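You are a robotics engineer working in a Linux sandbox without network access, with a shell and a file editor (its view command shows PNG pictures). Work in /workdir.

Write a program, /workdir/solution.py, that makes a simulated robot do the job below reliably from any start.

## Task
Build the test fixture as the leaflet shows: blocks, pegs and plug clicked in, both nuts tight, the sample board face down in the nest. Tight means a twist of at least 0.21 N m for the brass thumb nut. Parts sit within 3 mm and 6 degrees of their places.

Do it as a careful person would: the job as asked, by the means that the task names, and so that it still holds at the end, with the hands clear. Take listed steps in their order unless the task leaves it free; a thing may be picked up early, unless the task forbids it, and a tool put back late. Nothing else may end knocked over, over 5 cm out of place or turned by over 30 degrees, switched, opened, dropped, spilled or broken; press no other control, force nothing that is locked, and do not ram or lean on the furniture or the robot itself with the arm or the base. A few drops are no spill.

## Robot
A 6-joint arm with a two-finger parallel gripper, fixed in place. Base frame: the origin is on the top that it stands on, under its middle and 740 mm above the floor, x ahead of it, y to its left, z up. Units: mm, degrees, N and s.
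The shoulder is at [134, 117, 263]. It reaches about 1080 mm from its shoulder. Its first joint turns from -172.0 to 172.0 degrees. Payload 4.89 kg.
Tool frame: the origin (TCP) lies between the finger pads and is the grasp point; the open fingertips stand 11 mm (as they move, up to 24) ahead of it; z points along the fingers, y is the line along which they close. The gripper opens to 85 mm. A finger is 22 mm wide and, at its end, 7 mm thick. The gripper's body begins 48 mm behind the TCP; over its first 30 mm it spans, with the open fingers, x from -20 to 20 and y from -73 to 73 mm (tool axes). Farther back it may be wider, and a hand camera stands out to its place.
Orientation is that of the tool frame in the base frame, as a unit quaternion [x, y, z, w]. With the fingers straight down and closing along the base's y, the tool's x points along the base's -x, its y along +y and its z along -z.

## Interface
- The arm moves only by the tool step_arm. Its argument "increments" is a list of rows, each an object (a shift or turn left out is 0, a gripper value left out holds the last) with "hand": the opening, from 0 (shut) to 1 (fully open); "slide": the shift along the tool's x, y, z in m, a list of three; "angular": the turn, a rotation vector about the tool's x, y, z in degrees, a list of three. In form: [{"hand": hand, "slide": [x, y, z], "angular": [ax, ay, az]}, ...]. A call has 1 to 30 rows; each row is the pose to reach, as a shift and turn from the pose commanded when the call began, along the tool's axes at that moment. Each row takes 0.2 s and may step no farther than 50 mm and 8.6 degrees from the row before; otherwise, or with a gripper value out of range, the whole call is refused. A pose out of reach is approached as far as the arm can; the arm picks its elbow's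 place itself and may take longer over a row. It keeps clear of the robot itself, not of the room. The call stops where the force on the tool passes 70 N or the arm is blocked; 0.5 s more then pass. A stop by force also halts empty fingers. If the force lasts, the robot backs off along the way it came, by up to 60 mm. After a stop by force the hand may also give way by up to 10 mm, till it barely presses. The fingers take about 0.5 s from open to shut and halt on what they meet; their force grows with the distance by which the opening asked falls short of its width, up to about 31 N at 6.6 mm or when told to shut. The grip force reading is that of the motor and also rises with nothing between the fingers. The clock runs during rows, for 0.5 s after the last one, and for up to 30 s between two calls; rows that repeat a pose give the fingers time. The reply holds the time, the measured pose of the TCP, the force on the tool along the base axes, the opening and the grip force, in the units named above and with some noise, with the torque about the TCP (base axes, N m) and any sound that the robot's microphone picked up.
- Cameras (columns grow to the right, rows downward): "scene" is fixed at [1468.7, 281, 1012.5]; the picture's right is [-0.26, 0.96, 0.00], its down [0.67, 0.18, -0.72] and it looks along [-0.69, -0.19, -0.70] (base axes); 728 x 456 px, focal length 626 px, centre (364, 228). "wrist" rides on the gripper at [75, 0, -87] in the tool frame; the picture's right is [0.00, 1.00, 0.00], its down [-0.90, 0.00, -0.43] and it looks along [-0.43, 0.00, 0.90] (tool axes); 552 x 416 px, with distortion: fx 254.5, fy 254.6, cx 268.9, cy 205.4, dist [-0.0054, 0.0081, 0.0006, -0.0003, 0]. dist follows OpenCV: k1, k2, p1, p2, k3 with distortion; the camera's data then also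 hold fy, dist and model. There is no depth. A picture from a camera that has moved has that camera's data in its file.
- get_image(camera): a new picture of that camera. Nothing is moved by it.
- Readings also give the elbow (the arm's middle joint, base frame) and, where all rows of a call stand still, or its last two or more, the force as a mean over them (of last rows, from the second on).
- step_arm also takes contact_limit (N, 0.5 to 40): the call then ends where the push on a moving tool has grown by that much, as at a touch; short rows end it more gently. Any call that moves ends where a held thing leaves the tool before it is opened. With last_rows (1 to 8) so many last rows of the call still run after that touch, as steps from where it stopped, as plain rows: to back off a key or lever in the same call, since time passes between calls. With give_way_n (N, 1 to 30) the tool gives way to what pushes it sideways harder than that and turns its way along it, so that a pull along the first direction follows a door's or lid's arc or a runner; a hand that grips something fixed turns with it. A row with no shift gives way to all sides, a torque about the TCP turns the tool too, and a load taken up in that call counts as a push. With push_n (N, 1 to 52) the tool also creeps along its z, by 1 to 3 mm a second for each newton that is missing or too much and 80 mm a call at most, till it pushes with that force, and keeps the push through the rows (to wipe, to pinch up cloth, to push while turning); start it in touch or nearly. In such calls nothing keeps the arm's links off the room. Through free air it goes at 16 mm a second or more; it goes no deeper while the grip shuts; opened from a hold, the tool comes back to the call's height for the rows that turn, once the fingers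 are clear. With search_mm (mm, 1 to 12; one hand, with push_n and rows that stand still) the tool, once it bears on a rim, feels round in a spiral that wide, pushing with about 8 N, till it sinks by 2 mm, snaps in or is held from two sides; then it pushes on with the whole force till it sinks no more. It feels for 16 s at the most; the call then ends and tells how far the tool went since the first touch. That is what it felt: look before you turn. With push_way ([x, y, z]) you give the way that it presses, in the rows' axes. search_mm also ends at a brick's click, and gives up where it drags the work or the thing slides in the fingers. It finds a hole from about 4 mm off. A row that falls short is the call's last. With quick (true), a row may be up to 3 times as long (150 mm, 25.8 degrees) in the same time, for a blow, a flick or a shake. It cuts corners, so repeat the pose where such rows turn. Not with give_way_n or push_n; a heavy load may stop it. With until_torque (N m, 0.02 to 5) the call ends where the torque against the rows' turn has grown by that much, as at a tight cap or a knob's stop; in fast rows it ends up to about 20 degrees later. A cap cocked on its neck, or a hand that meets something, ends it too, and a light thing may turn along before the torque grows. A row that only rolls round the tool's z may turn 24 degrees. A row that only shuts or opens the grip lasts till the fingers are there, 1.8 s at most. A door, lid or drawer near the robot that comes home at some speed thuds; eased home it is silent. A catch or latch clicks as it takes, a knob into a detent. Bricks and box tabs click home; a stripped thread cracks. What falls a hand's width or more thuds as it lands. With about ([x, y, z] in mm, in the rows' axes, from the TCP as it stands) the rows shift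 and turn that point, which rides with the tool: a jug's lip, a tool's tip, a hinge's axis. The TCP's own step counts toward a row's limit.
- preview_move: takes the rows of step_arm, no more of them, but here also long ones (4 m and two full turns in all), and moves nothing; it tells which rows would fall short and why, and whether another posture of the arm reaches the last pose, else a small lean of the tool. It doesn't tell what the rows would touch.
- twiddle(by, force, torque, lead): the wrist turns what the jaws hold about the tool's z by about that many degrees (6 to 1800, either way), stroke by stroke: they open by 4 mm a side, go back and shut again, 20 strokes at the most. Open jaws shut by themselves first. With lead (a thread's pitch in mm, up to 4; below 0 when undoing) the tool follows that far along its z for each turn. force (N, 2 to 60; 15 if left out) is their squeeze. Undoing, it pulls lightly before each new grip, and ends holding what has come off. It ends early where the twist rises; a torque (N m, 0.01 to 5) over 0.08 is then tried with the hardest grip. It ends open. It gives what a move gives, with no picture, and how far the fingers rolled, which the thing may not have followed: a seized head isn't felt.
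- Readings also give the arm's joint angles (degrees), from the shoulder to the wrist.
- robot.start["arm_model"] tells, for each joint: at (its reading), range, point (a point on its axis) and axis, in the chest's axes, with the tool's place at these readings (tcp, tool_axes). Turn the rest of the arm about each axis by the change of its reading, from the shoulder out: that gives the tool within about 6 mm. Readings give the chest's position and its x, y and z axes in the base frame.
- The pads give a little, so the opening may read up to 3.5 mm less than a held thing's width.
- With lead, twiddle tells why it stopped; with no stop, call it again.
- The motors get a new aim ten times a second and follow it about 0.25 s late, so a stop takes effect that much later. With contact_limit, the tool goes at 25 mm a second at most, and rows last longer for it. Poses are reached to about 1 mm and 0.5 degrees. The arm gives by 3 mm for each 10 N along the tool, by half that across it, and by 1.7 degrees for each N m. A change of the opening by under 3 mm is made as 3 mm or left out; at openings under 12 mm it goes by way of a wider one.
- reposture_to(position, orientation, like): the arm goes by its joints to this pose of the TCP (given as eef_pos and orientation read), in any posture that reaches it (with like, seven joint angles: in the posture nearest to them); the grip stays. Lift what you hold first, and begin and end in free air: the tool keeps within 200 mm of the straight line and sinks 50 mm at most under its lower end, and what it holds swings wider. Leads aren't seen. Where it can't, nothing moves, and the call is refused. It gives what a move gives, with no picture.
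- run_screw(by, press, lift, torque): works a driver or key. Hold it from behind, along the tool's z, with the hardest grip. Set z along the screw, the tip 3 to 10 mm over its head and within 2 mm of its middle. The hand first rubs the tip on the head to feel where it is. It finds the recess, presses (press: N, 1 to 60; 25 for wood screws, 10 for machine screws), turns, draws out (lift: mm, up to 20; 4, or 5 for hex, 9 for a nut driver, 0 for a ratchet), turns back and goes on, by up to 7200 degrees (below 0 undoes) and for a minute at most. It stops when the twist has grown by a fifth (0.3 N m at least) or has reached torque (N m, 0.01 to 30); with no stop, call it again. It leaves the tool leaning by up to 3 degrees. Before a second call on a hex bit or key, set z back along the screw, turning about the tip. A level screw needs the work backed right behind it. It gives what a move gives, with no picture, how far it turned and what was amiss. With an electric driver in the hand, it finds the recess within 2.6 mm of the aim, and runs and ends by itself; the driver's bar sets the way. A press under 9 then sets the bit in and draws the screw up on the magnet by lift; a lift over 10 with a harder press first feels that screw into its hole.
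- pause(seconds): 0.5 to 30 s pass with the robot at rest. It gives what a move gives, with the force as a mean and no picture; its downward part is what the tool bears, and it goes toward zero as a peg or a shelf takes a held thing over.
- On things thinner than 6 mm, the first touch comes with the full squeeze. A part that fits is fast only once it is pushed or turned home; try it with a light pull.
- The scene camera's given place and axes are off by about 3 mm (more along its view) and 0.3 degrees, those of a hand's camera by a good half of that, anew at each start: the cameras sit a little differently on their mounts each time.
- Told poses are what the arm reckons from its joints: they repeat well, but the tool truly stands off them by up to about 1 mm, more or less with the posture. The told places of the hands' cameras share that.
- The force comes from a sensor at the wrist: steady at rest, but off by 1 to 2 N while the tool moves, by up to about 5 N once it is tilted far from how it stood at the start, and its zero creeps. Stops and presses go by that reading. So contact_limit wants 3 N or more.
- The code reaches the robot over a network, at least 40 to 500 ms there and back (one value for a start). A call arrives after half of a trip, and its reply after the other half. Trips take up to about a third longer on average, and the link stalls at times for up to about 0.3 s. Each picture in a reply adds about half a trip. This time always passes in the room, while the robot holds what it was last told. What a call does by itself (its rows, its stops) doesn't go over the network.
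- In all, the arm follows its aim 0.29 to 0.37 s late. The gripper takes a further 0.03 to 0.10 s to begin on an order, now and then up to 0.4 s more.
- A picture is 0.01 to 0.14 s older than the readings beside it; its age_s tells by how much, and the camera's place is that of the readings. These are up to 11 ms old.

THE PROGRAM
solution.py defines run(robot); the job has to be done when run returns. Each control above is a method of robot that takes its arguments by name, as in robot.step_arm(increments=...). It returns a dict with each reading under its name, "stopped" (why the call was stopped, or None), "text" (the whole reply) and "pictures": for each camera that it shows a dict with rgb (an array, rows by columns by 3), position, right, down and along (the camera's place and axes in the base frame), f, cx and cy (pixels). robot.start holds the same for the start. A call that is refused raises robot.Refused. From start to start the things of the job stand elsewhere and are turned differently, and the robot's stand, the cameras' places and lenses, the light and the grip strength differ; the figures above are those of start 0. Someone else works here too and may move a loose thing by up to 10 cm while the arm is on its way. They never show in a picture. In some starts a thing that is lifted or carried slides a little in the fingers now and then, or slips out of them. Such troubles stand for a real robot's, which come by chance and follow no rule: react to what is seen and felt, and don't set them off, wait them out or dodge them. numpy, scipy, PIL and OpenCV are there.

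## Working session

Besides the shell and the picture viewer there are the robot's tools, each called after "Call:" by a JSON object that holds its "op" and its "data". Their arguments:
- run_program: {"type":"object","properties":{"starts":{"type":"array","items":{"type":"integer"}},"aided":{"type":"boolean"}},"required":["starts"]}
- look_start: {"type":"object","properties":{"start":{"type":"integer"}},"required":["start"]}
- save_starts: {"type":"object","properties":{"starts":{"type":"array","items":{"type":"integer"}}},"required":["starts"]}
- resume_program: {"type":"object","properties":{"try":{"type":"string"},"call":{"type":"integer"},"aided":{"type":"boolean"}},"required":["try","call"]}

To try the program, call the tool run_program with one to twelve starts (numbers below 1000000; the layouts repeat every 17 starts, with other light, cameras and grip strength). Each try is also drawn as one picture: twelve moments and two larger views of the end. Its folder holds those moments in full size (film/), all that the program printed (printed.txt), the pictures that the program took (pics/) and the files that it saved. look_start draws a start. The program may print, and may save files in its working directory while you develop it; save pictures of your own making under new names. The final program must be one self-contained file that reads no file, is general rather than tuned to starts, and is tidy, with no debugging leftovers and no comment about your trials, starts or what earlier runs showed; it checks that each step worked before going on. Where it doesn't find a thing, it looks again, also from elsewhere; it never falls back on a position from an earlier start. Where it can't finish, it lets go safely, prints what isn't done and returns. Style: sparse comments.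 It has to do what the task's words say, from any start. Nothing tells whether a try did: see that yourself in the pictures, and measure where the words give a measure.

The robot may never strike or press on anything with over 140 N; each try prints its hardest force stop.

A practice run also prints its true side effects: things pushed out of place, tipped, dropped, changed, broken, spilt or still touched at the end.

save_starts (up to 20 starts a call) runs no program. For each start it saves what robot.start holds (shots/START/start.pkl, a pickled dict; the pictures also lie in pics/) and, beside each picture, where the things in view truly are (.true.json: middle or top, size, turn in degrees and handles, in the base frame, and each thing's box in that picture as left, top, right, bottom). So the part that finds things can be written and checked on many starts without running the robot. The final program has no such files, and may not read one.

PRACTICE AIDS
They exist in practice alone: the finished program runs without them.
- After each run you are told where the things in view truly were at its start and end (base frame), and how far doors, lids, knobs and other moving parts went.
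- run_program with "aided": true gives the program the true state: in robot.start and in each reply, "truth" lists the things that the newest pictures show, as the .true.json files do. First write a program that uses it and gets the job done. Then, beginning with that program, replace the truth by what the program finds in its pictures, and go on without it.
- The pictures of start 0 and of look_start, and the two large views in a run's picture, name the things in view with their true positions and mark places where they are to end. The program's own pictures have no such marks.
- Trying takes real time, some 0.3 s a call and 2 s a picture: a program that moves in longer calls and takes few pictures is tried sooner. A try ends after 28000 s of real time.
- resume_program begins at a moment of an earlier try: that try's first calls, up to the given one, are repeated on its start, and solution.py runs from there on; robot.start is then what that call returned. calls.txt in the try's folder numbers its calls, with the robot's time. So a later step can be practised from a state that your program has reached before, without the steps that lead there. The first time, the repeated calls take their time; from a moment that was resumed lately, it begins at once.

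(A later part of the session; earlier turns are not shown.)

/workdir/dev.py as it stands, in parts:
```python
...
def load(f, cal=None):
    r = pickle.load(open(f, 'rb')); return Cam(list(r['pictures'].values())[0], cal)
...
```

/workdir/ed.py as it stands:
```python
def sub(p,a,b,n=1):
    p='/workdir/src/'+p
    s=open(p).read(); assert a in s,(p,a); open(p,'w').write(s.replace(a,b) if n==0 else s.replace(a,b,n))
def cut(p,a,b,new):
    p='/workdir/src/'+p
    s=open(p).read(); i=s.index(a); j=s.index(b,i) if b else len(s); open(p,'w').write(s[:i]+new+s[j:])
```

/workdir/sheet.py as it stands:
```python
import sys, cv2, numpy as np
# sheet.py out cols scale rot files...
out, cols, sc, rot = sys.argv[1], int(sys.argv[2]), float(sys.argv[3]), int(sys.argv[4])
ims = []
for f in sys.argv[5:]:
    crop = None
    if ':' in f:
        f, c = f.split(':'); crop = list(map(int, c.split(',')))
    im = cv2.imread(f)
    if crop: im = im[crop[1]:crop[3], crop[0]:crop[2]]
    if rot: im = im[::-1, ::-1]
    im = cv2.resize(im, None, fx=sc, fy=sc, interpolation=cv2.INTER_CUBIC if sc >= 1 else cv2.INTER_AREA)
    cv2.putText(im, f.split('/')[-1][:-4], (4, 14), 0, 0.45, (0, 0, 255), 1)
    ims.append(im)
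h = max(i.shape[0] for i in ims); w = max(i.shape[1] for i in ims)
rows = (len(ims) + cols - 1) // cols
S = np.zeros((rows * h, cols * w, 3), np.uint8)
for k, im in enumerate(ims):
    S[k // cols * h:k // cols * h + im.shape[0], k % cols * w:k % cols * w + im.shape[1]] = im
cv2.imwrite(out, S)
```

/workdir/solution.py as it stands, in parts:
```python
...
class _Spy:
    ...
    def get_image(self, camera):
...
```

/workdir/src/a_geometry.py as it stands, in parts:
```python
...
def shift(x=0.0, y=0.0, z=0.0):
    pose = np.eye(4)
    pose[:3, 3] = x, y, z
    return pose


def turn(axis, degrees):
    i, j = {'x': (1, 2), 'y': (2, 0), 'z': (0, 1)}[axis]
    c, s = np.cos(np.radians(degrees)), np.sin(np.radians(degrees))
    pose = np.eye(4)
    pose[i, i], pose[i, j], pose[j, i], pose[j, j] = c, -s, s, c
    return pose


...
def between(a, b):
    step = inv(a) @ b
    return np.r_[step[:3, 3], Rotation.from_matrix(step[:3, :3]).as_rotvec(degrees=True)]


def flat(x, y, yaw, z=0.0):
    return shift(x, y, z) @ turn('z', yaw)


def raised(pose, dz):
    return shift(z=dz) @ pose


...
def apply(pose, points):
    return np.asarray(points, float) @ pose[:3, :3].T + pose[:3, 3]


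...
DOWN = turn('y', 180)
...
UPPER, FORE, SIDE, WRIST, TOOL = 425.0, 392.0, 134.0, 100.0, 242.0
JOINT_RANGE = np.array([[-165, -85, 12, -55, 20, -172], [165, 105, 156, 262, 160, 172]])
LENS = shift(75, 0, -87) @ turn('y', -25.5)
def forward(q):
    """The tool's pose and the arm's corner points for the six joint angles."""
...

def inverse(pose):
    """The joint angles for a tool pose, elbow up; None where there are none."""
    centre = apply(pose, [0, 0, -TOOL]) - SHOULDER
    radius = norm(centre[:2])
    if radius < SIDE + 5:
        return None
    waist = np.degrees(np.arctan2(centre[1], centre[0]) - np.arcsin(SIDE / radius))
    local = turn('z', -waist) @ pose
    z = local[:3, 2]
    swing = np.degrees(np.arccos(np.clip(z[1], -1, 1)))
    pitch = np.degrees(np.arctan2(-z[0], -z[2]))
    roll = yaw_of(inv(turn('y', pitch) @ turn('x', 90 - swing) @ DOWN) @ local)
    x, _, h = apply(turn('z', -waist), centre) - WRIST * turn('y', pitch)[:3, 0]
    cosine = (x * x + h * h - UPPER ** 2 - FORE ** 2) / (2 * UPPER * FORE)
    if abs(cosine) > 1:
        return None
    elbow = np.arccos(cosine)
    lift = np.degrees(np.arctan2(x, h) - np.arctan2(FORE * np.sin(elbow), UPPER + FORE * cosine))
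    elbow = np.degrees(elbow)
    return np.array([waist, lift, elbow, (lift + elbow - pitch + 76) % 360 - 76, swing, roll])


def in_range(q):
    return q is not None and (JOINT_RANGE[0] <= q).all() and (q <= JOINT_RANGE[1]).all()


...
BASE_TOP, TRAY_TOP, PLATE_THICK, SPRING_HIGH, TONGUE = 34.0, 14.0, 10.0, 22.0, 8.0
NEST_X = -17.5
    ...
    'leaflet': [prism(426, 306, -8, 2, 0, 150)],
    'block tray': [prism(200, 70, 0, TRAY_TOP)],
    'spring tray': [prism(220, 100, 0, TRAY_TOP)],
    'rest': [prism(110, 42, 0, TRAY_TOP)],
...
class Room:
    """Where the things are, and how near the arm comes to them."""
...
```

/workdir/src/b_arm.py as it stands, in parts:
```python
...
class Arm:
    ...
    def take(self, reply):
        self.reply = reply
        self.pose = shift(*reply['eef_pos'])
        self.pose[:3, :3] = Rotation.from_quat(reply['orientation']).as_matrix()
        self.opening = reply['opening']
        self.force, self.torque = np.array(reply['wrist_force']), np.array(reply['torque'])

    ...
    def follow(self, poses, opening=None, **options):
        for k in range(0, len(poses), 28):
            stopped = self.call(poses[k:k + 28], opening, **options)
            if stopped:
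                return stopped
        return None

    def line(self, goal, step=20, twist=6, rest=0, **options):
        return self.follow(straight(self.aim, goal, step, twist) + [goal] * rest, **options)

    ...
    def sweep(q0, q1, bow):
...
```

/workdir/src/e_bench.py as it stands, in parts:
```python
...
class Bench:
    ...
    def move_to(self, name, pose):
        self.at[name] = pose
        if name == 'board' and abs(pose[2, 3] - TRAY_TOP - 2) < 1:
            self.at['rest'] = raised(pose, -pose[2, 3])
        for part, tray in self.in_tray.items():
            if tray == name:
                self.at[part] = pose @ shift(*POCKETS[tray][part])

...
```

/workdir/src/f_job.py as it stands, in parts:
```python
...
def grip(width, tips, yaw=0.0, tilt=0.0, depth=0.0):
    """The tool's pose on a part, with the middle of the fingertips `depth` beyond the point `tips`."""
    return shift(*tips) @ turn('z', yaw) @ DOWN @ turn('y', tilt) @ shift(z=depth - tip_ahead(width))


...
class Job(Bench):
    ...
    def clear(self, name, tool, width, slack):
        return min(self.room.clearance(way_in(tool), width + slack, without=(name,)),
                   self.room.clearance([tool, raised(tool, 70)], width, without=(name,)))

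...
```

```bash
cd /workdir && python sheet.py v/a.png 2 1.3 0 start0/pics/000_scene.png runs/020_start0/007_fetch_.png runs/020_start0/008_check_hold_board.png runs/020_start5/006_look_.png; cat runs/020_start0/log.txt | sed -n 1,40p | cut -c1-200; cat shots/0/pics/000_scene.true.json | python -c "
import json,sys
d=json.load(sys.stdin)
for t in (d if isinstance(d,list) else d['things']): print({k:v for k,v in t.items() if k not in ('box',)})" | cut -c1-260
```

```text
      match first_look [460.  90.] 45 0.89
      fit fit_flat<first_look [-7.34 -3.21 -0.12] 0.97
      fit fit_flat<find_leaflet<first_look [-3.01 -1.81  0.01] 0.65
1 t2 first_look 3  [589.8, -176.8, 339.9] F [0.6, -0.7, -0.4] tz 0.0 o 85.2 
2 t9 travel<look<overview<first_look 23  [652.8, 297.1, 344.4] F [0.3, -0.7, 0.2] tz 0.0 o 0.0 
3 PIC 001_look_ 
      fit fit_flat<first_look [ 6.84 -9.27 -0.02] 0.66
      fit fit_flat<find_leaflet<first_look [2.98 1.58 0.85] 0.56
      match find_things<first_look [761.02 195.57] -140 0.49
      fit fit_flat<find_things<first_look [0.75 0.25 1.04] 0.58
      match find_things<first_look [644.68 333.74] 25 0.92
      fit fit_flat<find_things<first_look [0.77 2.17 0.3 ] 0.84
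4 t16 travel<look<overview<measure_base 13  [454.3, 82.7, 343.9] F [0.2, 0.2, -0.7] tz 0.0 o 0.0 
5 PIC 002_look_ 
      match find_base<measure_base [463.75  81.75] 45 0.84
      fit fit_flat<find_base<measure_base [0.86 0.89 0.03] 0.94
      fit fit_flat<find_base<measure_base [1.05 0.95 0.05] 0.35
6 t20 travel<look<measure_base 10  [443.5, 102.9, 172.4] F [0.0, 0.3, -0.2] tz 0.03 o 0.0 
7 PIC 003_look_ 
8 t24 travel<look<measure_base 16  [485.4, 103.4, 171.5] F [-0.3, 0.1, 0.8] tz -0.01 o 0.0 
9 PIC 004_look_ 
10 t32 travel<look<measure_base 28  [443.7, 62.1, 172.2] F [0.1, -0.1, -0.6] tz 0.0 o 0.0 
11 PIC 005_look_ 
12 t37 travel<look<overview<measure_base 16  [268.2, -102.5, 343.3] F [0.3, 0.3, -0.7] tz 0.0 o 0.0 
13 PIC 006_look_ 
      fit calibrate<measure_base [ 0.    0.44  0.08  0.48  0.33 -1.5  -0.12 -0.02 -0.08] 0.94
      match find_things [759.22 195.24] -140 0.50
      fit fit_flat<find_things [ 2.51 -1.51  0.54] 0.80
      match find_things [ 315.67 -184.26] 45 0.54
      fit fit_flat<find_things [ 2.15  0.01 -2.39] 0.98
      match find_things [644.74 335.3 ] 25 0.93
      fit fit_flat<find_things [-0.4   1.17  0.2 ] 0.80
      match find_things [283.94  -3.93] 30 0.70
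      fit fit_flat<find_things [-0.03  0.81 -0.85] 0.65
14 t51 travel<fetch<board_to_edge<flip_board 28  [317.8, -36.3, 150.1] F [0.1, 0.1, 0.4] tz 0.01 o 68.4 
15 t54 travel<fetch<board_to_edge<flip_board 11  [297.0, 3.8, 88.5] F [-0.4, 0.3, 0.1] tz 0.03 o 68.4 
16 PIC 007_fetch_ 
      fit fit_flat<confirm<fetch<board_to_edge<flip_board [-0.46  0.15 -0.72] 0.87
17 t56 fetch<board_to_edge<flip_board 2  [279.6, -5.6, 55.8] F [0.5, 0.4, 0.2] tz 0.0 o 65.6 
18 t59 settle<fetch<board_to_edge<flip_board 4 {'contact_limit': 8} [265.4, -12.3, 27.9] F [-0.1, -0.6, 0.0] tz -0.03 o 65.6 
{'name': 'nest plate', 'centre': [645.0, 337.0, 16.0], 'size': [190.0, 130.0, 32.0], 'yaw': 25.0, 'tilt': 0, 'foot_top_z': [0.0, 32.0]}
{'name': 'green spring', 'centre': [683.0, 158.0, 19.0], 'size': [16.0, 16.0, 22.0], 'yaw': 41.0, 'tilt': 0, 'foot_top_z': [8.0, 30.0]}
{'name': 'green spring', 'centre': [713.0, 184.0, 19.0], 'size': [16.0, 16.0, 22.0], 'yaw': 41.0, 'tilt': 0, 'foot_top_z': [8.0, 30.0]}
{'name': 'green spring', 'centre': [743.0, 210.0, 19.0], 'size': [16.0, 16.0, 22.0], 'yaw': 41.0, 'tilt': 0, 'foot_top_z': [8.0, 30.0]}
{'name': 'green spring', 'centre': [774.0, 236.0, 19.0], 'size': [16.0, 16.0, 22.0], 'yaw': 41.0, 'tilt': 0, 'foot_top_z': [8.0, 30.0]}
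{'name': 'sample board', 'centre': [284.0, -3.0, 19.0], 'size': [56.0, 84.0, 10.0], 'yaw': -61.0, 'tilt': 0, 'foot_top_z': [14.0, 25.0]}
{'name': 'red probe block', 'centre': [318.0, -185.0, 23.0], 'size': [12.0, 44.0, 34.0], 'yaw': 43.0, 'tilt': 0, 'foot_top_z': [6.0, 40.0]}
{'name': 'yellow probe block', 'centre': [374.0, -134.0, 23.0], 'size': [12.0, 44.0, 34.0], 'yaw': 43.0, 'tilt': 0, 'foot_top_z': [6.0, 40.0]}
{'name': 'blue probe block', 'centre': [262.0, -236.0, 23.0], 'size': [12.0, 44.0, 34.0], 'yaw': 43.0, 'tilt': 0, 'foot_top_z': [6.0, 40.0]}
{'name': 'coil coupler', 'centre': [290.0, -211.0, 19.0], 'size': [20.0, 32.0, 25.0], 'yaw': 43.0, 'tilt': 0, 'foot_top_z': [6.0, 31.0]}
{'name': 'brass thumb nut', 'centre': [842.0, 229.0, 21.0], 'size': [28.0, 28.0, 15.0], 'yaw': 41.0, 'tilt': 0, 'foot_top_z': [13.0, 28.0]}
{'name': 'brass thumb nut', 'centre': [810.0, 267.0, 21.0], 'size': [28.0, 28.0, 15.0], 'yaw': 41.0, 'tilt': 0, 'foot_top_z': [13.0, 28.0]}
{'name': 'white guide peg', 'centre': [715.0, 120.0, 18.0], 'size': [14.0, 14.0, 24.0], 'yaw': 41.0, 'tilt': 0, 'foot_top_z': [6.0, 30.0]}
{'name': 'white guide peg', 'centre': [745.0, 146.0, 18.0], 'size': [14.0, 14.0, 24.0], 'yaw': 41.0, 'tilt': 0, 'foot_top_z': [6.0, 30.0]}
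{'name': 'white guide peg', 'centre': [776.0, 172.0, 18.0], 'size': [14.0, 14.0, 24.0], 'yaw': 41.0, 'tilt': 0, 'foot_top_z': [6.0, 30.0]}
{'name': 'white guide peg', 'centre': [806.0, 198.0, 18.0], 'size': [14.0, 14.0, 24.0], 'yaw': 41.0, 'tilt': 0, 'foot_top_z': [6.0, 30.0]}
```

View /workdir/v/a.png

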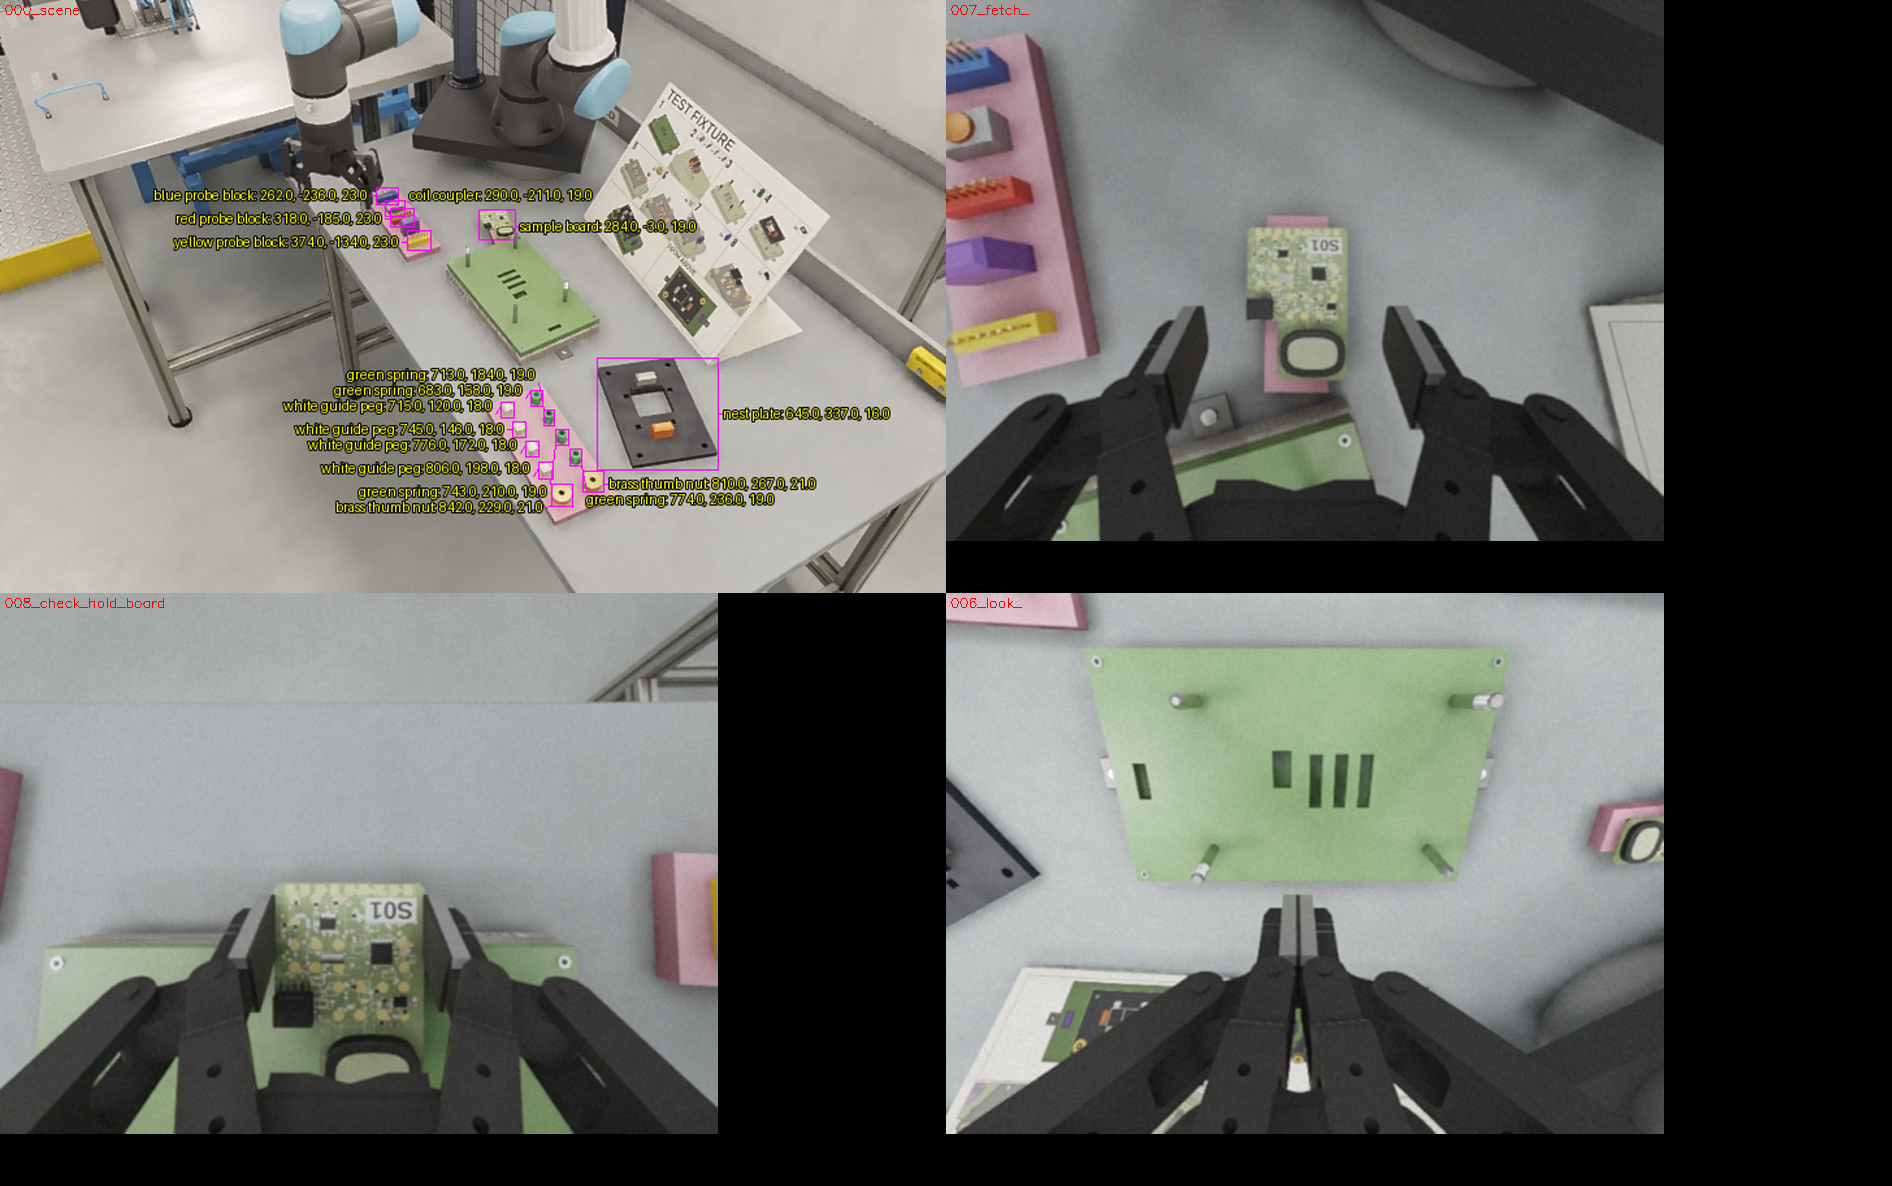

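```bash
cd /workdir && nproc && cat m1.py | head -50; ls shots/5 shots/5/pics; cat runs/020_start5/log.txt | grep -v "^ *File\|^    \S" | cut -c1-190 | head -50
```

```text
2
from dev import *
cams=[load(f'runs/005_start0/base{k}.pkl') for k in range(10)]
def model(x,y,yaw,z,L,W,s1,s2,s3,sy,sw,sl,cx,cy,cw,cl,px,py,pw,pl):
    return place(np.vstack([rect(0,0,L,W,z,20),rect(s1,sy,sw,sl,z),rect(s2,sy,sw,sl,z),rect(s3,sy,sw,sl,z),rect(cx,cy,cw,cl,z),rect(px,py,pw,pl,z)]),x,y,yaw)
c=np.array([450,85,0])+rz(45)@[8.5,-11.3,0]
p0=dict(x=c[0],y=c[1],yaw=45,z=32,L=250,W=155,s1=-46,s2=-29,s3=-12,sy=0,sw=8.4,sl=36.5,cx=10.5,cy=-8,cw=12.5,cl=24.5,px=106,py=0,pw=8.5,pl=24.5)
p,cal=fit(cams,model,p0,cal=np.zeros(6),freecal=True)
np.save('cal0.npy',cal)
for c in cams:
    fit([c],lambda x,y,yaw,z:model(**{**p,'x':x,'y':y,'yaw':yaw,'z':z}),{k:p[k] for k in ('x','y','yaw','z')},cal=cal,Rs=(2,2))
for sx,sy,h,r in ((-97,-50,47,4),(61,50,47,4),(-97,50,38,2.5),(61,-50,38,2.5)):
    best=None
    for hh in np.arange(30,60,1.):
        v=[]
        for c in cams:
            P=np.array([p['x'],p['y'],p['z']+hh])+rz(p['yaw'])@[sx,sy,0]
            u=c.proj(P).round().astype(int)
            if 0<u[0]<552 and 0<u[1]<416 and not FM[u[1],u[0]]: v.append(c.rgb[u[1],u[0],2])
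        if best is None or np.mean(v)>best[0]: best=(np.mean(v),hh)
    print(best)
    fit(cams,lambda X,Y,Z,r:place(circ(X,Y,r,Z),p['x'],p['y'],p['yaw']),dict(X=sx,Y=sy,Z=p['z']+best[1],r=r),cal=cal,Rs=(3,2,2,1.5))
    ims=[]
nest=[load(f'runs/005_start0/nest{k}.pkl',cal) for k in range(4)]
save('v/a.png',[grid(c.ortho([645,337],25,8,210,150,0.28),210,150,0.28) for c in nest],2)
shots/5:
pics
start.pkl

shots/5/pics:
000_scene.json
000_scene.png
000_scene.true.json
000_wrist.json
000_wrist.png
000_wrist.true.json
      match first_look [455.  85.] 45 0.90
      fit fit_flat<first_look [-3.46 -1.22 -0.42] 0.88
      fit fit_flat<find_leaflet<first_look [ 1.4  -0.58  0.4 ] 0.56
1 t4 travel<look<overview<first_look 11  [636.6, 480.9, 344.0] F [0.0, 0.1, 0.5] tz 0.03 o 0.0 
2 PIC 001_look_ 
      fit fit_flat<first_look [ 8.26 -3.21  0.52] 0.61
      fit fit_flat<find_leaflet<first_look [0.41 0.04 0.64] 0.57
      match find_things<first_look [731.18 165.91] 45 0.29
      match find_things<first_look [652.31 380.02] 70 0.90
      fit fit_flat<find_things<first_look [ 1.31 -0.38  2.24] 0.88
3 t15 travel<move_leaflet 23  [166.8, 325.5, 342.5] F [-0.4, -0.5, -0.2] tz 0.07 o 49.5 
4 PIC 002_move_leaflet_ 
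5 t16 move_leaflet 3  [182.5, 305.7, 304.7] F [-0.6, -0.1, -0.1] tz 0.07 o 49.5 
6 t19 settle<move_leaflet 5 {'contact_limit': 5} [197.2, 286.4, 266.6] F [-0.9, -0.6, 0.7] tz 0.11 o 49.5 
7 PIC 003_move_leaflet_ 
8 t21 set_opening<move_leaflet 1  [197.0, 286.4, 266.9] F [0.0, -0.1, 0.1] tz 0.09 o 2.9 
9 t23 move_leaflet 4  [196.9, 285.8, 273.1] F [-0.7, -0.9, -3.0] tz 0.1 o 2.9 
10 t29 move_leaflet 26 {'contact_limit': 8} [266.8, 394.6, 273.9] F [-0.8, -0.8, -3.1] tz 0.1 o 2.9 
11 t31 move_leaflet 5  [266.9, 394.5, 267.2] F [-0.7, -0.1, -0.7] tz 0.04 o 2.9 
12 PIC 004_move_leaflet_ 
13 t32 set_opening<let_go<move_leaflet 1  [267.0, 394.3, 266.3] F [-0.5, -0.7, 0.0] tz 0.07 o 50.4 
14 t34 let_go<move_leaflet 6  [256.4, 443.0, 342.2] F [-0.7, -0.9, -0.5] tz 0.06 o 50.4 
15 t39 travel<look<overview<measure_base 19  [436.8, 103.7, 344.2] F [0.2, 0.4, -0.1] tz 0.04 o 0.0 
16 PIC 005_look_ 
      match find_base<measure_base [466.17  82.7 ] 45 0.95
      fit fit_flat<find_base<measure_base [-1.28  0.35 -0.09] 0.96
      fit fit_flat<find_base<measure_base [-0.66 -0.49 -0.36] 0.32
17 t46 travel<look<measure_base 28  [445.4, 103.5, 172.9] F [0.7, 0.1, 0.4] tz 0.04 o 0.0 
18 t48 travel<look<measure_base 1  [445.3, 103.5, 172.9] F [0.5, 0.2, 0.3] tz 0.04 o 0.0 
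19 PIC 006_look_ 
20 t52 travel<look<measure_base 16  [485.6, 103.6, 172.9] F [0.1, 0.0, 0.2] tz 0.02 o 0.0 
21 PIC 007_look_ 
22 t59 travel<look<measure_base 28  [444.6, 62.2, 172.9] F [0.5, 0.2, 0.0] tz 0.02 o 0.0 
23 PIC 008_look_ 
24 t63 travel<look<overview<measure_base 16  [269.2, -102.7, 344.6] F [0.5, 0.3, 0.3] tz 0.01 o 0.0 
25 PIC 009_look_ 
      fit calibrate<measure_base [ 0.25  0.77 -0.16 -0.54 -2.56 -2.83 -0.35  0.06  0.06] 0.94
      match find_things [729.86 153.07] 45 0.47
      fit fit_flat<find_things [10.14  0.84 -2.32] 0.85
      match find_things [ 434.18 -153.74] -140 0.46
      fit fit_flat<find_things [ 1.77 -2.79 -1.01] 0.91
      match find_things [651.98 380.25] 70 0.89
      fit fit_flat<find_things [ 2.06 -1.32  2.49] 0.89
      match find_things [226.44 -98.03] 50 0.77
      fit fit_flat<find_things [0.15 0.19 1.01] 0.85
TROUBLE ('no room to take the board',) plan<fetch<board_to_edge<flip_board
Traceback (most recent call last):
<run_path>.Trouble: no room to take the board
```

```bash
cd /workdir && cat > layouts.py <<'E'
from devlib import *
import json
def truth(s):
    T=[]
    for f in glob.glob(f'/workdir/shots/{s}/pics/000_*.true.json'):
        d=json.load(open(f)); T+= d if isinstance(d,list) else d['things']
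    return T
def scene_of(s):
    st=pickle.load(open(f'/workdir/shots/{s}/start.pkl','rb')); return st
if __name__=='__main__':
    names=set()
    for s in range(17):
        T=truth(s)+truth(s+17)
        names|={t['name'] for t in T}
        def g(n):
            t=[t for t in T if n in t['name']]
            return '%s(%4d %4d %4d)'%(n[:5],t[0]['centre'][0],t[0]['centre'][1],t[0]['yaw']) if t else n[:5]+'(-)'.ljust(16)
        print('%2d'%s,*[g(n) for n in ('board','red','nest','nut','leaflet','base')])
    print(names)
E
python layouts.py; python -c "
import pickle; b=pickle.load(open('bases.pkl','rb')); print(type(b), len(b)); print(b if len(str(b))<3000 else str(b)[:1500])"; ls runs | tr '\n' ' '
```

```text
 0 board( 284   -3  -61) red( 318 -185   43) nest( 645  337   25) nut( 842  229   41) leafl(-)              base(-)             
 1 board( 262 -733    4) red( 390 -760  113) nest( 286 -156   87) nut( 486 -161   92) leafl(-)              base(-)             
 2 board( 205 -106  -22) red( 302 -199   64) nest( 622  418   53) nut( 830  306   63) leafl(-)              base(-)             
 3 board( 271 -117  -23) red( 363 -210   46) nest( 621  417   65) nut( 840  285   61) leafl(-)              base(-)             
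 4 board( 253 -132  -77) red( 353 -232   34) nest( 668  387   20) nut( 885  258   46) leafl(-)              base(-)             
 5 board( 227  -99  -40) red( 437 -157   39) nest( 654  379   73) nut( 818  191   43) leafl(-)              base(-)             
 6 board( 293  -42  -57) red( 401 -138   34) nest( 681  356   49) nut( 868  308   46) leafl(-)              base(-)             
 7 board( 288   -7  -54) red( 370 -177   46) nest( 605  309   24) nut( 857  275   43) leafl(-)              base(-)             
 8 board( 157 -648   -7) red( 367 -779   90) nest( 259 -206   99) nut( 463 -138   94) leafl(-)              base(-)             
 9 board( 274  -43  -21) red( 300 -223   66) nest( 622  386   30) nut( 833  293   40) leafl(-)              base(-)             
10 board( 208 -147  -58) red( 337 -210   63) nest( 625  326   36) nut( 883  255   46) leafl(-)              base(-)             
11 board( 240 -713   10) red( 367 -775   99) nest( 306 -174   97) nut( 481 -166   92) leafl(-)              base(-)             
12 board( 271  -79  -61) red( 393 -177   64) nest( 651  398   50) nut( 882  277   27) leafl(-)              base(-)             
13 board( 323 -110  -83) red( 357 -249   40) nest( 674  328   30) nut( 854  254   47) leafl(-)              base(-)             
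14 board( 251  -43  -39) red( 331 -139   38) nest( 632  394   60) nut( 823  231   25) leafl(-)              base(-)             
15 board( 238  -26  -78) red( 320 -201   42) nest( 640  324   44) nut( 790  171   45) leafl(-)              base(-)             
16 board( 278  -53  -39) red( 390 -195   39) nest( 668  325   61) nut( 818  199   46) leafl(-)              base(-)             
{'white guide peg', 'sample board', 'brass thumb nut', 'coil coupler', 'red probe block', 'green spring', 'blue probe block', 'nest plate', 'yellow probe block'}
<class 'dict'> 17
{0: (458.00006103515625, 86.99999237060547, 45.0), 1: (315.0, -460.9999694824219, 90.0), 2: (473.00006103515625, 79.00000762939453, 45.0), 3: (463.5000305175781, 78.49999237060547, 45.0), 4: (458.50006103515625, 83.50000762939453, 45.0), 5: (441.15228271484375, 112.24020385742188, 43.602821350097656), 6: (474.0000305175781, 83.9999771118164, 45.0), 7: (465.50006103515625, 78.49999237060547, 45.0), 8: (325.0, -458.99993896484375, 90.0), 9: (471.50006103515625, 86.50000762939453, 45.0), 10: (471.00006103515625, 86.9999771118164, 45.0), 11: (322.0, -460.99993896484375, 90.0), 12: (467.25079345703125, 90.8022232055664, 44.144901275634766), 13: (468.00006103515625, 83.99996185302734, 45.0), 14: (478.1397399902344, 81.04804992675781, 45.535457611083984), 15: (473.1991882324219, 85.7281265258789, 44.35625076293945), 16: (475.0000305175781, 89.99999237060547, 45.0)}
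002_start4 003_start0 004_start0 005_start0 006_start0 007_start0 008_start0 009_start0 010_start0 011_start0 012_start0 013_start0 014_start0 015_start0 016_start0 016_start1 016_start12 016_start13 016_start14 016_start15 016_start2 016_start3 016_start4 016_start5 016_start8 016_start9 017_start13 017_start5 019_start0 019_start5 020_start0 020_start5 
```

```bash
cd /workdir && cat > mock.py <<'E'
from layouts import *
BASES=pickle.load(open('/workdir/bases.pkl','rb'))
def layout(s):
    T=truth(s)+truth(s+17); at={}
    def g(n): return [t for t in T if n in t['name']]
    def P(t,dy=0,z=0): return flat(t['centre'][0],t['centre'][1],t['yaw']+dy,z)
    right=s in (1,8,11)
    at['base']=flat(320,-462,90) if right else flat(465,83,45)
    at['board']=P(g('board')[0],90,16)
    at['plate']=P(g('nest')[0])
    r,y=g('red')[0],g('yellow')[0]; d=np.subtract(y['centre'],r['centre'])
    at['block tray']=flat(*r['centre'][:2],np.degrees(np.arctan2(d[1],d[0])))
    nuts=np.unique([t['centre'][:2] for t in g('nut')],axis=0); pegs=np.unique([t['centre'][:2] for t in g('peg')],axis=0); sp=np.unique([t['centre'][:2] for t in g('spring')],axis=0)
    yaw=g('nut')[0]['yaw']; m=nuts.mean(0); 
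    best=None
    for a in (yaw,yaw+180):
        p=flat(*m,a)@shift(-82.5)
        e=np.abs(apply(inv(p),np.c_[sp,np.zeros(len(sp))])[:,1]-25).mean()+abs(apply(inv(p),np.c_[sp,np.zeros(len(sp))])[:,0].mean()+25)/10
        if best is None or e<best[0]: best=(e,p)
    at['spring tray']=best[1]
    return at
class Fake:
    class Refused(Exception): pass
    def __init__(self,pose): self.pose=pose; self.o=85; self.start=self.reply(); self.rows=0
    def reply(self,text='',stopped=None):
        return dict(eef_pos=list(self.pose[:3,3]),orientation=list(Rotation.from_matrix(self.pose[:3,:3]).as_quat()),opening=self.o,wrist_force=[0,0,0],torque=[0,0,0],text=text,stopped=stopped)
def job_for(s,at=None):
    j=Job(Fake(shift(450,0,340)@DOWN)); at=at or layout(s)
    j.at['base']=at['base']
    for n in ('board','plate','block tray','spring tray'): j.move_to(n,at[n])
    return j
E
cat > t9.py <<'E'
from mock import *
for s in range(17):
    j=job_for(s); b=j.at['board']; edge=j.at['base']@flat(NEST_X,-65.5,90,BASE_TOP+2)
    print(s,'r %.0f'%norm(b[:2,3]-(60,0)),'rel',between(j.at['base'],b)[[0,1,5]])
    for yaw in (0,180):
        row=''
        for tilt in range(-70,71,10):
            h=grip(56,(-27,0,0),yaw,tilt,6)
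            a=j.clear('board',b@h,56,10); e=j.clear('board',edge@h,56,6)
            f=lambda v:'  x' if v<-900 else '%3.0f'%v
            row+=' %s/%s'%(f(a),f(e))
        print('  ',yaw%360//18,row)
E
python t9.py
```

```text
0 r 224 rel [-188.8    67.18  -16.  ]
   0    x/  x   x/ -2   x/  7   x/  5   x/  3   x/  3   x/  3   x/  4   x/  4   x/  4   5/  3  -1/  2 -16/  0 -35/ -2 -41/-46
   10  -43/-46 -35/-20 -20/-15 -13/  2  -3/  3   x/  4   x/  4   x/  4   x/  3   x/  3   x/  3   x/  5   x/  7   x/  8   x/  9
1 r 760 rel [-271.   58.    4.]
   0    x/-23   x/ -2   x/  7   x/  5   x/  3   x/  3   x/  3   x/  4   x/  4   x/  4   x/  3   x/  2   x/  0   x/ -2   x/-17
   10  -57/-23 -33/-20  -6/-15   4/  2   5/  3   7/  4   7/  4   7/  4   7/  3   7/  3   x/  3   x/  5   x/  7   x/  8   x/  9
2 r 180 rel [-317.49   50.2    23.  ]
   0    x/  x   x/ -2   x/  7   x/  5   x/  3   x/  3   x/  3   x/  4   x/  4   x/  4   x/  3   x/  2   x/  0   x/ -2   x/-46
   10    x/-46   x/-20   x/-15   x/  2   x/  3   x/  4   x/  4   x/  4   x/  3   x/  3   x/  3 -40/  5 -42/  7 -42/  8 -42/  9
3 r 241 rel [-278.6    -4.24   22.  ]
   0    x/  x -22/ -2  -1/  7   4/  5   5/  3   x/  3   x/  3   x/  4   x/  4   x/  4   x/  3   x/  2   x/  0   x/ -2 -23/-46
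   10  -43/-46   x/-20   x/-15   x/  2   x/  3   x/  4   x/  4   x/  4   x/  3   x/  3   5/  3   4/  5   4/  7   3/  8  -3/  9
4 r 234 rel [-301.93   -2.12  -32.  ]
   0    x/  x   x/ -2   x/  7   x/  5   x/  3   x/  3   x/  3   x/  4   x/  4   x/  4   5/  3   4/  2   4/  0   3/ -2  -3/-46
   10  -43/-46 -22/-20  -1/-15   4/  2   5/  3   x/  4   x/  4   x/  4   x/  3   x/  3   x/  3   x/  5   x/  7   x/  8   x/  9
5 r 194 rel [-296.98   39.6     5.  ]
   0    x/  x   x/ -2   x/  7   x/  5   x/  3   x/  3   x/  3   x/  4   x/  4   x/  4   x/  3   x/  2   x/  0   2/ -2 -24/-46
   10  -43/-46 -22/-20   x/-15   x/  2   x/  3   x/  4   x/  4   x/  4   x/  3   x/  3   x/  3   x/  5   x/  7 -54/  8 -53/  9
6 r 237 rel [-210.01   33.23  -12.  ]
   0    x/  x   x/ -2   x/  7   x/  5   x/  3   x/  3   x/  3   x/  4   x/  4   x/  4   5/  3   4/  2   4/  0 -11/ -2 -22/-46
   10  -43/-46 -22/-20 -19/-15 -13/  2   5/  3   x/  4   x/  4   x/  4   x/  3   x/  3   x/  3   x/  5   x/  7   x/  8   x/  9
7 r 228 rel [-188.8    61.52   -9.  ]
   0    x/  x   x/ -2   x/  7   x/  5   x/  3   x/  3   x/  3   x/  4   x/  4   x/  4   5/  3  -2/  2 -17/  0 -37/ -2 -46/-46
   10  -46/-46 -37/-20 -20/-15 -13/  2  -5/  3   x/  4   x/  4   x/  4   x/  3   x/  3   x/  3   x/  5   x/  7   x/  8   x/  9
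8 r 655 rel [-186.  163.   -7.]
   0    x/-23   x/ -2   x/  7   x/  5   x/  3   x/  3   x/  3   x/  4   x/  4   x/  4   x/  3   x/  2   x/  0   x/ -2   x/-17
   10  -48/-23 -22/-20  -1/-15   4/  2   5/  3   7/  4   7/  4   7/  4   7/  3   7/  3   5/  3   4/  5   x/  7   x/  8   x/  9
9 r 218 rel [-224.15   45.96   24.  ]
   0    x/  x -22/ -2  -1/  7   x/  5   x/  3   x/  3   x/  3   x/  4   x/  4   x/  4   x/  3   x/  2   x/  0  -4/ -2 -16/-46
   10  -43/-46 -22/-20   x/-15   x/  2   x/  3   x/  4   x/  4   x/  4   x/  3   x/  3   x/  3   x/  5   4/  7  -1/  8  -4/  9
10 r 209 rel [-344.36   19.09  -13.  ]
   0    x/  x   x/ -2   x/  7   x/  5   x/  3   x/  3   x/  3   x/  4   x/  4   x/  4   x/  3   x/  2   4/  0   3/ -2 -16/-46
   10  -43/-46 -22/-20  -1/-15   x/  2   x/  3   x/  4   x/  4   x/  4   x/  3   x/  3   x/  3   x/  5   x/  7 -85/  8 -74/  9
11 r 735 rel [-251.   80.   10.]
   0    x/-23   x/ -2   x/  7   x/  5   x/  3   x/  3   x/  3   x/  4   x/  4   x/  4   x/  3   x/  2   x/  0   x/ -2   x/-17
   10  -48/-23 -22/-20  -2/-15   4/  2   5/  3   7/  4   7/  4   7/  4   7/  3   7/  3   x/  3   x/  5   x/  7   x/  8   x/  9
12 r 225 rel [-251.73   22.63  -16.  ]
   0    x/  x   x/ -2   x/  7   x/  5   x/  3   x/  3   x/  3   x/  4   x/  4   x/  4   x/  3   4/  2   4/  0  -2/ -2 -21/-46
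   10  -43/-46 -22/-20  -8/-15   4/  2   x/  3   x/  4   x/  4   x/  4   x/  3   x/  3   x/  3   x/  5   x/  7   x/  8   x/  9
13 r 285 rel [-236.88  -36.06  -38.  ]
   0    x/  x   x/ -2   x/  7   x/  5   x/  3   x/  3   x/  3   x/  4   x/  4   7/  4   5/  3   4/  2   4/  0   3/ -2  -3/-46
   10  -43/-46 -22/-20  -1/-15   4/  2   5/  3   7/  4   x/  4   x/  4   x/  3   x/  3   x/  3   x/  5   x/  7   x/  8   x/  9
14 r 196 rel [-240.42   62.23    6.  ]
   0    x/  x   x/ -2   x/  7   x/  5   x/  3   x/  3   x/  3   x/  4   x/  4   x/  4   x/  3   x/  2   4/  0  -6/ -2 -22/-46
   10  -43/-46 -22/-20 -11/-15   x/  2   x/  3   x/  4   x/  4   x/  4   x/  3   x/  3   x/  3   x/  5   x/  7   x/  8 -64/  9
15 r 180 rel [-237.59   83.44  -33.  ]
   0    x/  x   x/ -2   x/  7   x/  5   x/  3   x/  3   x/  3   x/  4   x/  4   x/  4   x/  3   4/  2   4/  0   3/ -2 -12/-46
   10  -43/-46 -22/-20  -9/-15   4/  2   x/  3   x/  4   x/  4   x/  4   x/  3   x/  3   x/  3   x/  5   x/  7   x/  8   x/  9
16 r 224 rel [-228.4    36.06    6.  ]
   0    x/  x   x/ -2   x/  7   x/  5   x/  3   x/  3   x/  3   x/  4   x/  4   x/  4   x/  3   4/  2   2/  0 -19/ -2 -47/-46
   10  -47/-46 -22/-20 -17/-15  -6/  2   x/  3   x/  4   x/  4   x/  4   x/  3   x/  3   x/  3   x/  5   x/  7   x/  8 -43/  9
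```

```bash
cd /workdir && python -c "
import pickle
s=pickle.load(open('shots/0/start.pkl','rb')); m=s['arm_model']
print(m if not isinstance(m,dict) else '\n'.join(f'{k}: {v}' for k,v in m.items()))" | cut -c1-1500; cat src/ex13.py src/ex10.py; grep -n "reach\|elbow\|posture" runs/00[3-9]*/printed.txt runs/01[0-5]*/printed.txt | cut -c1-330 | awk -F: '!s[$3 $4]++' | head -20
```

```text
at: [-32.33, 11.87, 0.0, 103.12, 114.92, 90.04, -32.28]
range: [[-170.0, 170.0], [-95.0, 112.0], [0.0, 0.0], [2.0, 164.0], [-66.0, 273.0], [-170.0, 170.0], [-175.0, 175.0]]
point: [[60.0, 0.0, 0.0], [133.8, 116.6, 0.0], [133.8, 116.6, 0.0], [137.6, -40.9, 415.9], [437.8, -230.9, 250.3], [505.8, -123.6, 250.3], [590.1, -177.1, 150.2]]
axis: [[0.0, 0.0, 1.0], [0.5349, 0.8449, 0.0], [0.0, 0.0, 0.0], [0.5349, 0.8449, 0.0], [-0.5349, -0.8449, 0.0], [-0.8449, 0.5349, 0.0013], [-0.0015, 0.0001, -1.0]]
slides: [False, False, False, False, False, False, False]
tcp: [589.9, -177.1, 8.1]
tool_axes: [[-1.0, 0.0009, 0.0015], [0.0009, 1.0, 0.0001], [-0.0015, 0.0001, -1.0]]

import pickle
def run(robot):
    room = Room(); arm = Arm(robot, room)
    def snap(name, cam='wrist'):
        r = robot.get_image(camera=cam); r['tool'] = arm.pose; r['opening'] = arm.opening; r['q'] = arm.reply['joint angles']
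        pickle.dump(r, open(name + '.pkl', 'wb')); cv2.imwrite(name + '.png', r['pictures'][cam]['rgb'][..., ::-1])
    q = inverse(arm.aim)
    snap('s00', 'scene')
    k = 0
    while q[0] > -65:
        q1 = q - (8, 0, 0, 0, 0, 0); k += 1
        arm.follow([forward(q + (q1 - q) * t)[0] for t in np.linspace(0, 1, 9)[1:]]); q = q1
        print(arm.reply['joint angles'], arm.force, [l for l in arm.reply['text'].split('\n') if 'heard' in l or 'stop' in l])
        snap('s%02d' % k, 'scene')
def run(robot):
    A = Arm(robot)
    print(short(A.last))
    truth(A, 'nut', 1)
    for i in range(40):
        r = A.take(robot.step_arm(increments=[dict(angular=[0, 0, 3.0])]))
        t = [t for t in robot.get_image(camera='scene')['truth'] if 'nut' in t['name']][0] if i % 3 == 0 else {}
        print(3 * i + 3, round(A.last['joint angles'][6], 1), r['torque'][2], r['wrist_force'], t.get('yaw'), short(r).split('|')[1])
        if 'crack' in r['text']: break
    for i in range(8):
        r = A.take(robot.step_arm(increments=[dict(angular=[0, 0, -3.0])]))
        t = [t for t in robot.get_image(camera='scene')['truth'] if 'nut' in t['name']][0] if i % 2 == 0 else {}
        print(-3 * i - 3, round(A.last['joint angles'][6], 1), r['torque'][2], t.get('yaw'), short(r).split('|')[1])
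runs/003_start0/printed.txt:11:elbow: [17.0, 20.9, 685.0]
runs/003_start0/printed.txt:14:chest axes: [[1.0, 0.0, 0.0], [0.0, 1.0, 0.0], [0.0, 0.0, 1.0]] dict_keys(['stopped', 'text', 'time', 'eef_pos', 'orientation', 'wrist_force', 'mean force', 'torque', 'opening', 'grip_force', 'joint angles', 'elbow', "joints allow a turn about the tool's z of", 'chest position', 'chest axes', 'trut
runs/004_start0/printed.txt:8:[284, -3, 20] 29 0 would fall short: row 1 (row 1: the arm would meet the robot's body; short by 67.0 mm and 3.0 degrees; another posture of the arm reaches the last pose) ['stopped', 'text', 'would fall short', 'pictures']
runs/004_start0/printed.txt:9:[284, -3, 20] 209 0 would fall short: row 1 (row 1: joint 6 at its end (1 is at the shoulder); short by 100.0 mm and 59.0 degrees; another posture of the arm reaches the last pose) ['stopped', 'text', 'would fall short', 'pictures']
runs/004_start0/printed.txt:10:[284, -3, 20] 209 -45 would fall short: row 1 (row 1: joint 6 at its end (1 is at the shoulder); short by 68.0 mm and 41.0 degrees; another posture of the arm reaches the last pose) ['stopped', 'text', 'would fall short', 'pictures']
runs/004_start0/printed.txt:11:[284, -3, 20] 29 -45 would fall short: row 1 (row 1: the arm would meet the robot's body; short by 148.0 mm and 24.0 degrees; no clear posture reaches the last pose from here; it does with the tool turned by [3.0, 26.0, 15.0] degrees about the base axes) ['stopped', 'text', 'would fall short', 'pic
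runs/004_start0/printed.txt:12:[284, -3, 20] 29 45 every row is in reach ['stopped', 'text', 'every row is in reach', 'pictures']
runs/004_start0/printed.txt:13:[259, -206, 25] 0 0 every row is in reach ['stopped', 'text', 'every row is in reach', 'pictures']
runs/004_start0/printed.txt:14:[330, -70, 25] 0 0 would fall short: row 1 (row 1: the arm would meet the robot's body; short by 8.0 mm and 1.0 degrees; no clear posture reaches the last pose from here; it does with the tool turned by [-11.0, 11.0, 0.0] degrees about the base axes) ['stopped', 'text', 'would fall short', 'picture
runs/004_start0/printed.txt:15:[330, -70, 25] 180 0 would fall short: row 1 (row 1: joint 6 at its end (1 is at the shoulder); short by 70.0 mm and 37.0 degrees; no clear posture reaches the last pose from here; it does with the tool turned by [15.0, 0.0, 0.0] degrees about the base axes) ['stopped', 'text', 'would fall short', 
runs/004_start0/printed.txt:16:stopped None time: 42.7; eef_pos: [312.5, -12.3, 123.8]; orientation: [0.866, -0.501, 0.001, 0.003]; wrist_force: [0.3, 0.3, -0.1]; torque: [-0.03, 0.06, 0.0]; opening: 85.2; grip_force: 0.1; joint angles: [-34.5, -19.1, 0.0, 158.8, 139.9, 90.3, -154.4]; out of reach, approached as far as the arm c
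runs/005_start0/printed.txt:12:elbow: [-59.9, 67.8, 665.0]
runs/005_start0/printed.txt:15:stopped None time: 94.0; eef_pos: [290.9, 9.1, 146.8]; orientation: [0.501, 0.866, 0.0, 0.001]; wrist_force: [0.8, 1.1, -0.8]; torque: [-0.14, 0.11, 0.0]; opening: 85.2; grip_force: 0.2; joint angles: [-33.1, -32.2, 0.0, 158.8, 126.7, 90.1, 26.9]; out of reach, approached as far as the arm can: row
runs/005_start0/printed.txt:17:stopped None time: 95.9; eef_pos: [291.1, 8.3, 144.7]; orientation: [0.562, 0.827, -0.001, -0.001]; wrist_force: [0.3, 0.9, -0.8]; torque: [-0.11, 0.05, -0.01]; opening: 85.2; grip_force: 0.0; joint angles: [-33.2, -31.5, 0.0, 159.0, 127.4, 90.1, 35.2]; out of reach, approached as far as the arm ca
runs/005_start0/printed.txt:19:stopped None time: 97.6; eef_pos: [291.2, 8.2, 144.7]; orientation: [0.562, 0.827, -0.001, -0.001]; wrist_force: [0.5, 0.7, -1.0]; torque: [-0.09, 0.09, 0.01]; opening: 85.2; grip_force: 0.1; joint angles: [-33.2, -31.5, 0.0, 159.0, 127.4, 90.1, 35.1]; out of reach, approached as far as the arm can
runs/005_start0/printed.txt:21:[284, -3, 20] 120 would fall short: row 1 (row 1: the arm would meet the robot's body; short by 125.0 mm and 172.0 degrees; another posture of the arm reaches the last pose)
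runs/005_start0/printed.txt:22:[284, -3, 20] -150 would fall short: row 1 (row 1: the arm would meet the robot's body; short by 125.0 mm and 81.0 degrees; another posture of the arm reaches the last pose)
runs/005_start0/printed.txt:23:[284, -3, 20] -60 would fall short: row 1 (row 1: the arm would meet the robot's body; short by 125.0 mm and 9.0 degrees; another posture of the arm reaches the last pose)
runs/005_start0/printed.txt:24:[230, -50, 20] 120 would fall short: row 1 (row 1: the arm would meet the robot's body; short by 151.0 mm and 172.0 degrees; no clear posture reaches the last pose from here; it does with the tool turned by [-8.0, 13.0, 0.0] degrees about the base axes)
runs/005_start0/printed.txt:25:[230, -50, 20] -150 would fall short: row 1 (row 1: the arm would meet the robot's body; short by 151.0 mm and 81.0 degrees; no clear posture reaches the last pose from here; it does with the tool turned by [13.0, 8.0, 0.0] degrees about the base axes)
```

```bash
cd /workdir && python - <<'E'
from ed import *
sub('a_geometry.py','''def inverse(pose):
    """The joint angles for a tool pose, elbow up; None where there are none."""''','''def inverse(pose, tucked=False):
    """The joint angles for a tool pose, elbow up; None where there are none.

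    A tucked wrist points back at the robot, which lets the hand come nearer to the stand.
    """''')
sub('a_geometry.py','''    z = local[:3, 2]
    swing = np.degrees(np.arccos(np.clip(z[1], -1, 1)))
    pitch = np.degrees(np.arctan2(-z[0], -z[2]))
''','''    z, side = local[:3, 2], -1 if tucked else 1
    swing = side * np.degrees(np.arccos(np.clip(z[1], -1, 1)))
    pitch = np.degrees(np.arctan2(-side * z[0], -side * z[2]))
''')
sub('a_geometry.py','[[-165, -85, 12, -55, 20, -172], [165, 105, 156, 262, 160, 172]]','[[-165, -85, 12, -61, -160, -172], [165, 105, 156, 262, 160, 172]]')
sub('a_geometry.py','''(q <= JOINT_RANGE[1]).all()''','''(q <= JOINT_RANGE[1]).all() and abs(q[4]) > 20''')
E
cat > src/ex14.py <<'E'

import pickle
def run(robot):
    room = Room(); arm = Arm(robot, room)
    rng = np.random.default_rng(0); out = []
    def probe(tucked, n):
        q0 = inverse(arm.aim, tucked); k = 0
        while k < n:
            r, a = rng.uniform(120, 330), np.radians(rng.uniform(-70, 20))
            P = shift(60 + r * np.cos(a), r * np.sin(a), rng.uniform(20, 120)) @ turn('z', rng.uniform(0, 360)) @ DOWN @ turn('y', rng.uniform(-50, 50))
            q = inverse(P, tucked)
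            if q is None or q[2] > 163 or abs(q[5]) > 170 or q[3] < -64 or P[0, 3] < 185: continue
            k += 1
            mid = inverse(shift(*((P[:3, 3] - (60, 0, 0)) * (1, 1, 0) / r * 150)) @ P, tucked)
            if mid is None: continue
            poses = [forward(q0 + t * (mid - q0))[0] for t in np.linspace(0, 1, 12)[1:]] + [forward(mid + t * (q - mid))[0] for t in np.linspace(0, 1, 5)[1:]]
            rows = [dict(slide=(m[:3] / 1000).tolist(), angular=m[3:].tolist(), hand=0.8) for m in (between(arm.aim, p) for p in poses)]
            try: t = robot.preview_move(increments=rows)['text']
            except robot.Refused as e: t = 'REF ' + str(e)
            out.append((tucked, q, t))
    arm.line(raised(arm.aim, 70))
    probe(False, 150)
    q = inverse(arm.aim); qa = np.array([q[0], 0, 95, 5, 30, 0.])
    arm.follow(arm.sweep(q, qa, 0)); print(arm.reply['joint angles'], arm.reply['time'], arm.reply['stopped'])
    qb = qa * (1, 1, 1, 1, -1, 1); P = forward(qb)[0]
    r = robot.reposture_to(position=P[:3, 3].tolist(), orientation=Rotation.from_matrix(P[:3, :3]).as_quat().tolist(), like=np.insert(qb, 2, 0).tolist())
    arm.take(r); arm.aim = arm.pose; print(r['text'], between(P, arm.pose))
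    G = shift(400, -100, 160) @ DOWN @ turn('z', 90); qg = inverse(G, True); print(qg)
    arm.follow(arm.sweep(qb, qg, 0) + [G]); print(arm.reply['text'])
    cv2.imwrite('tucked.png', robot.get_image(camera='scene')['pictures']['scene']['rgb'][..., ::-1])
    probe(True, 350)
    pickle.dump(out, open('probe.pkl', 'wb'))
E
cat src/a_geometry.py src/b_arm.py src/ex14.py > solution.py
```

```text
(no output)
```

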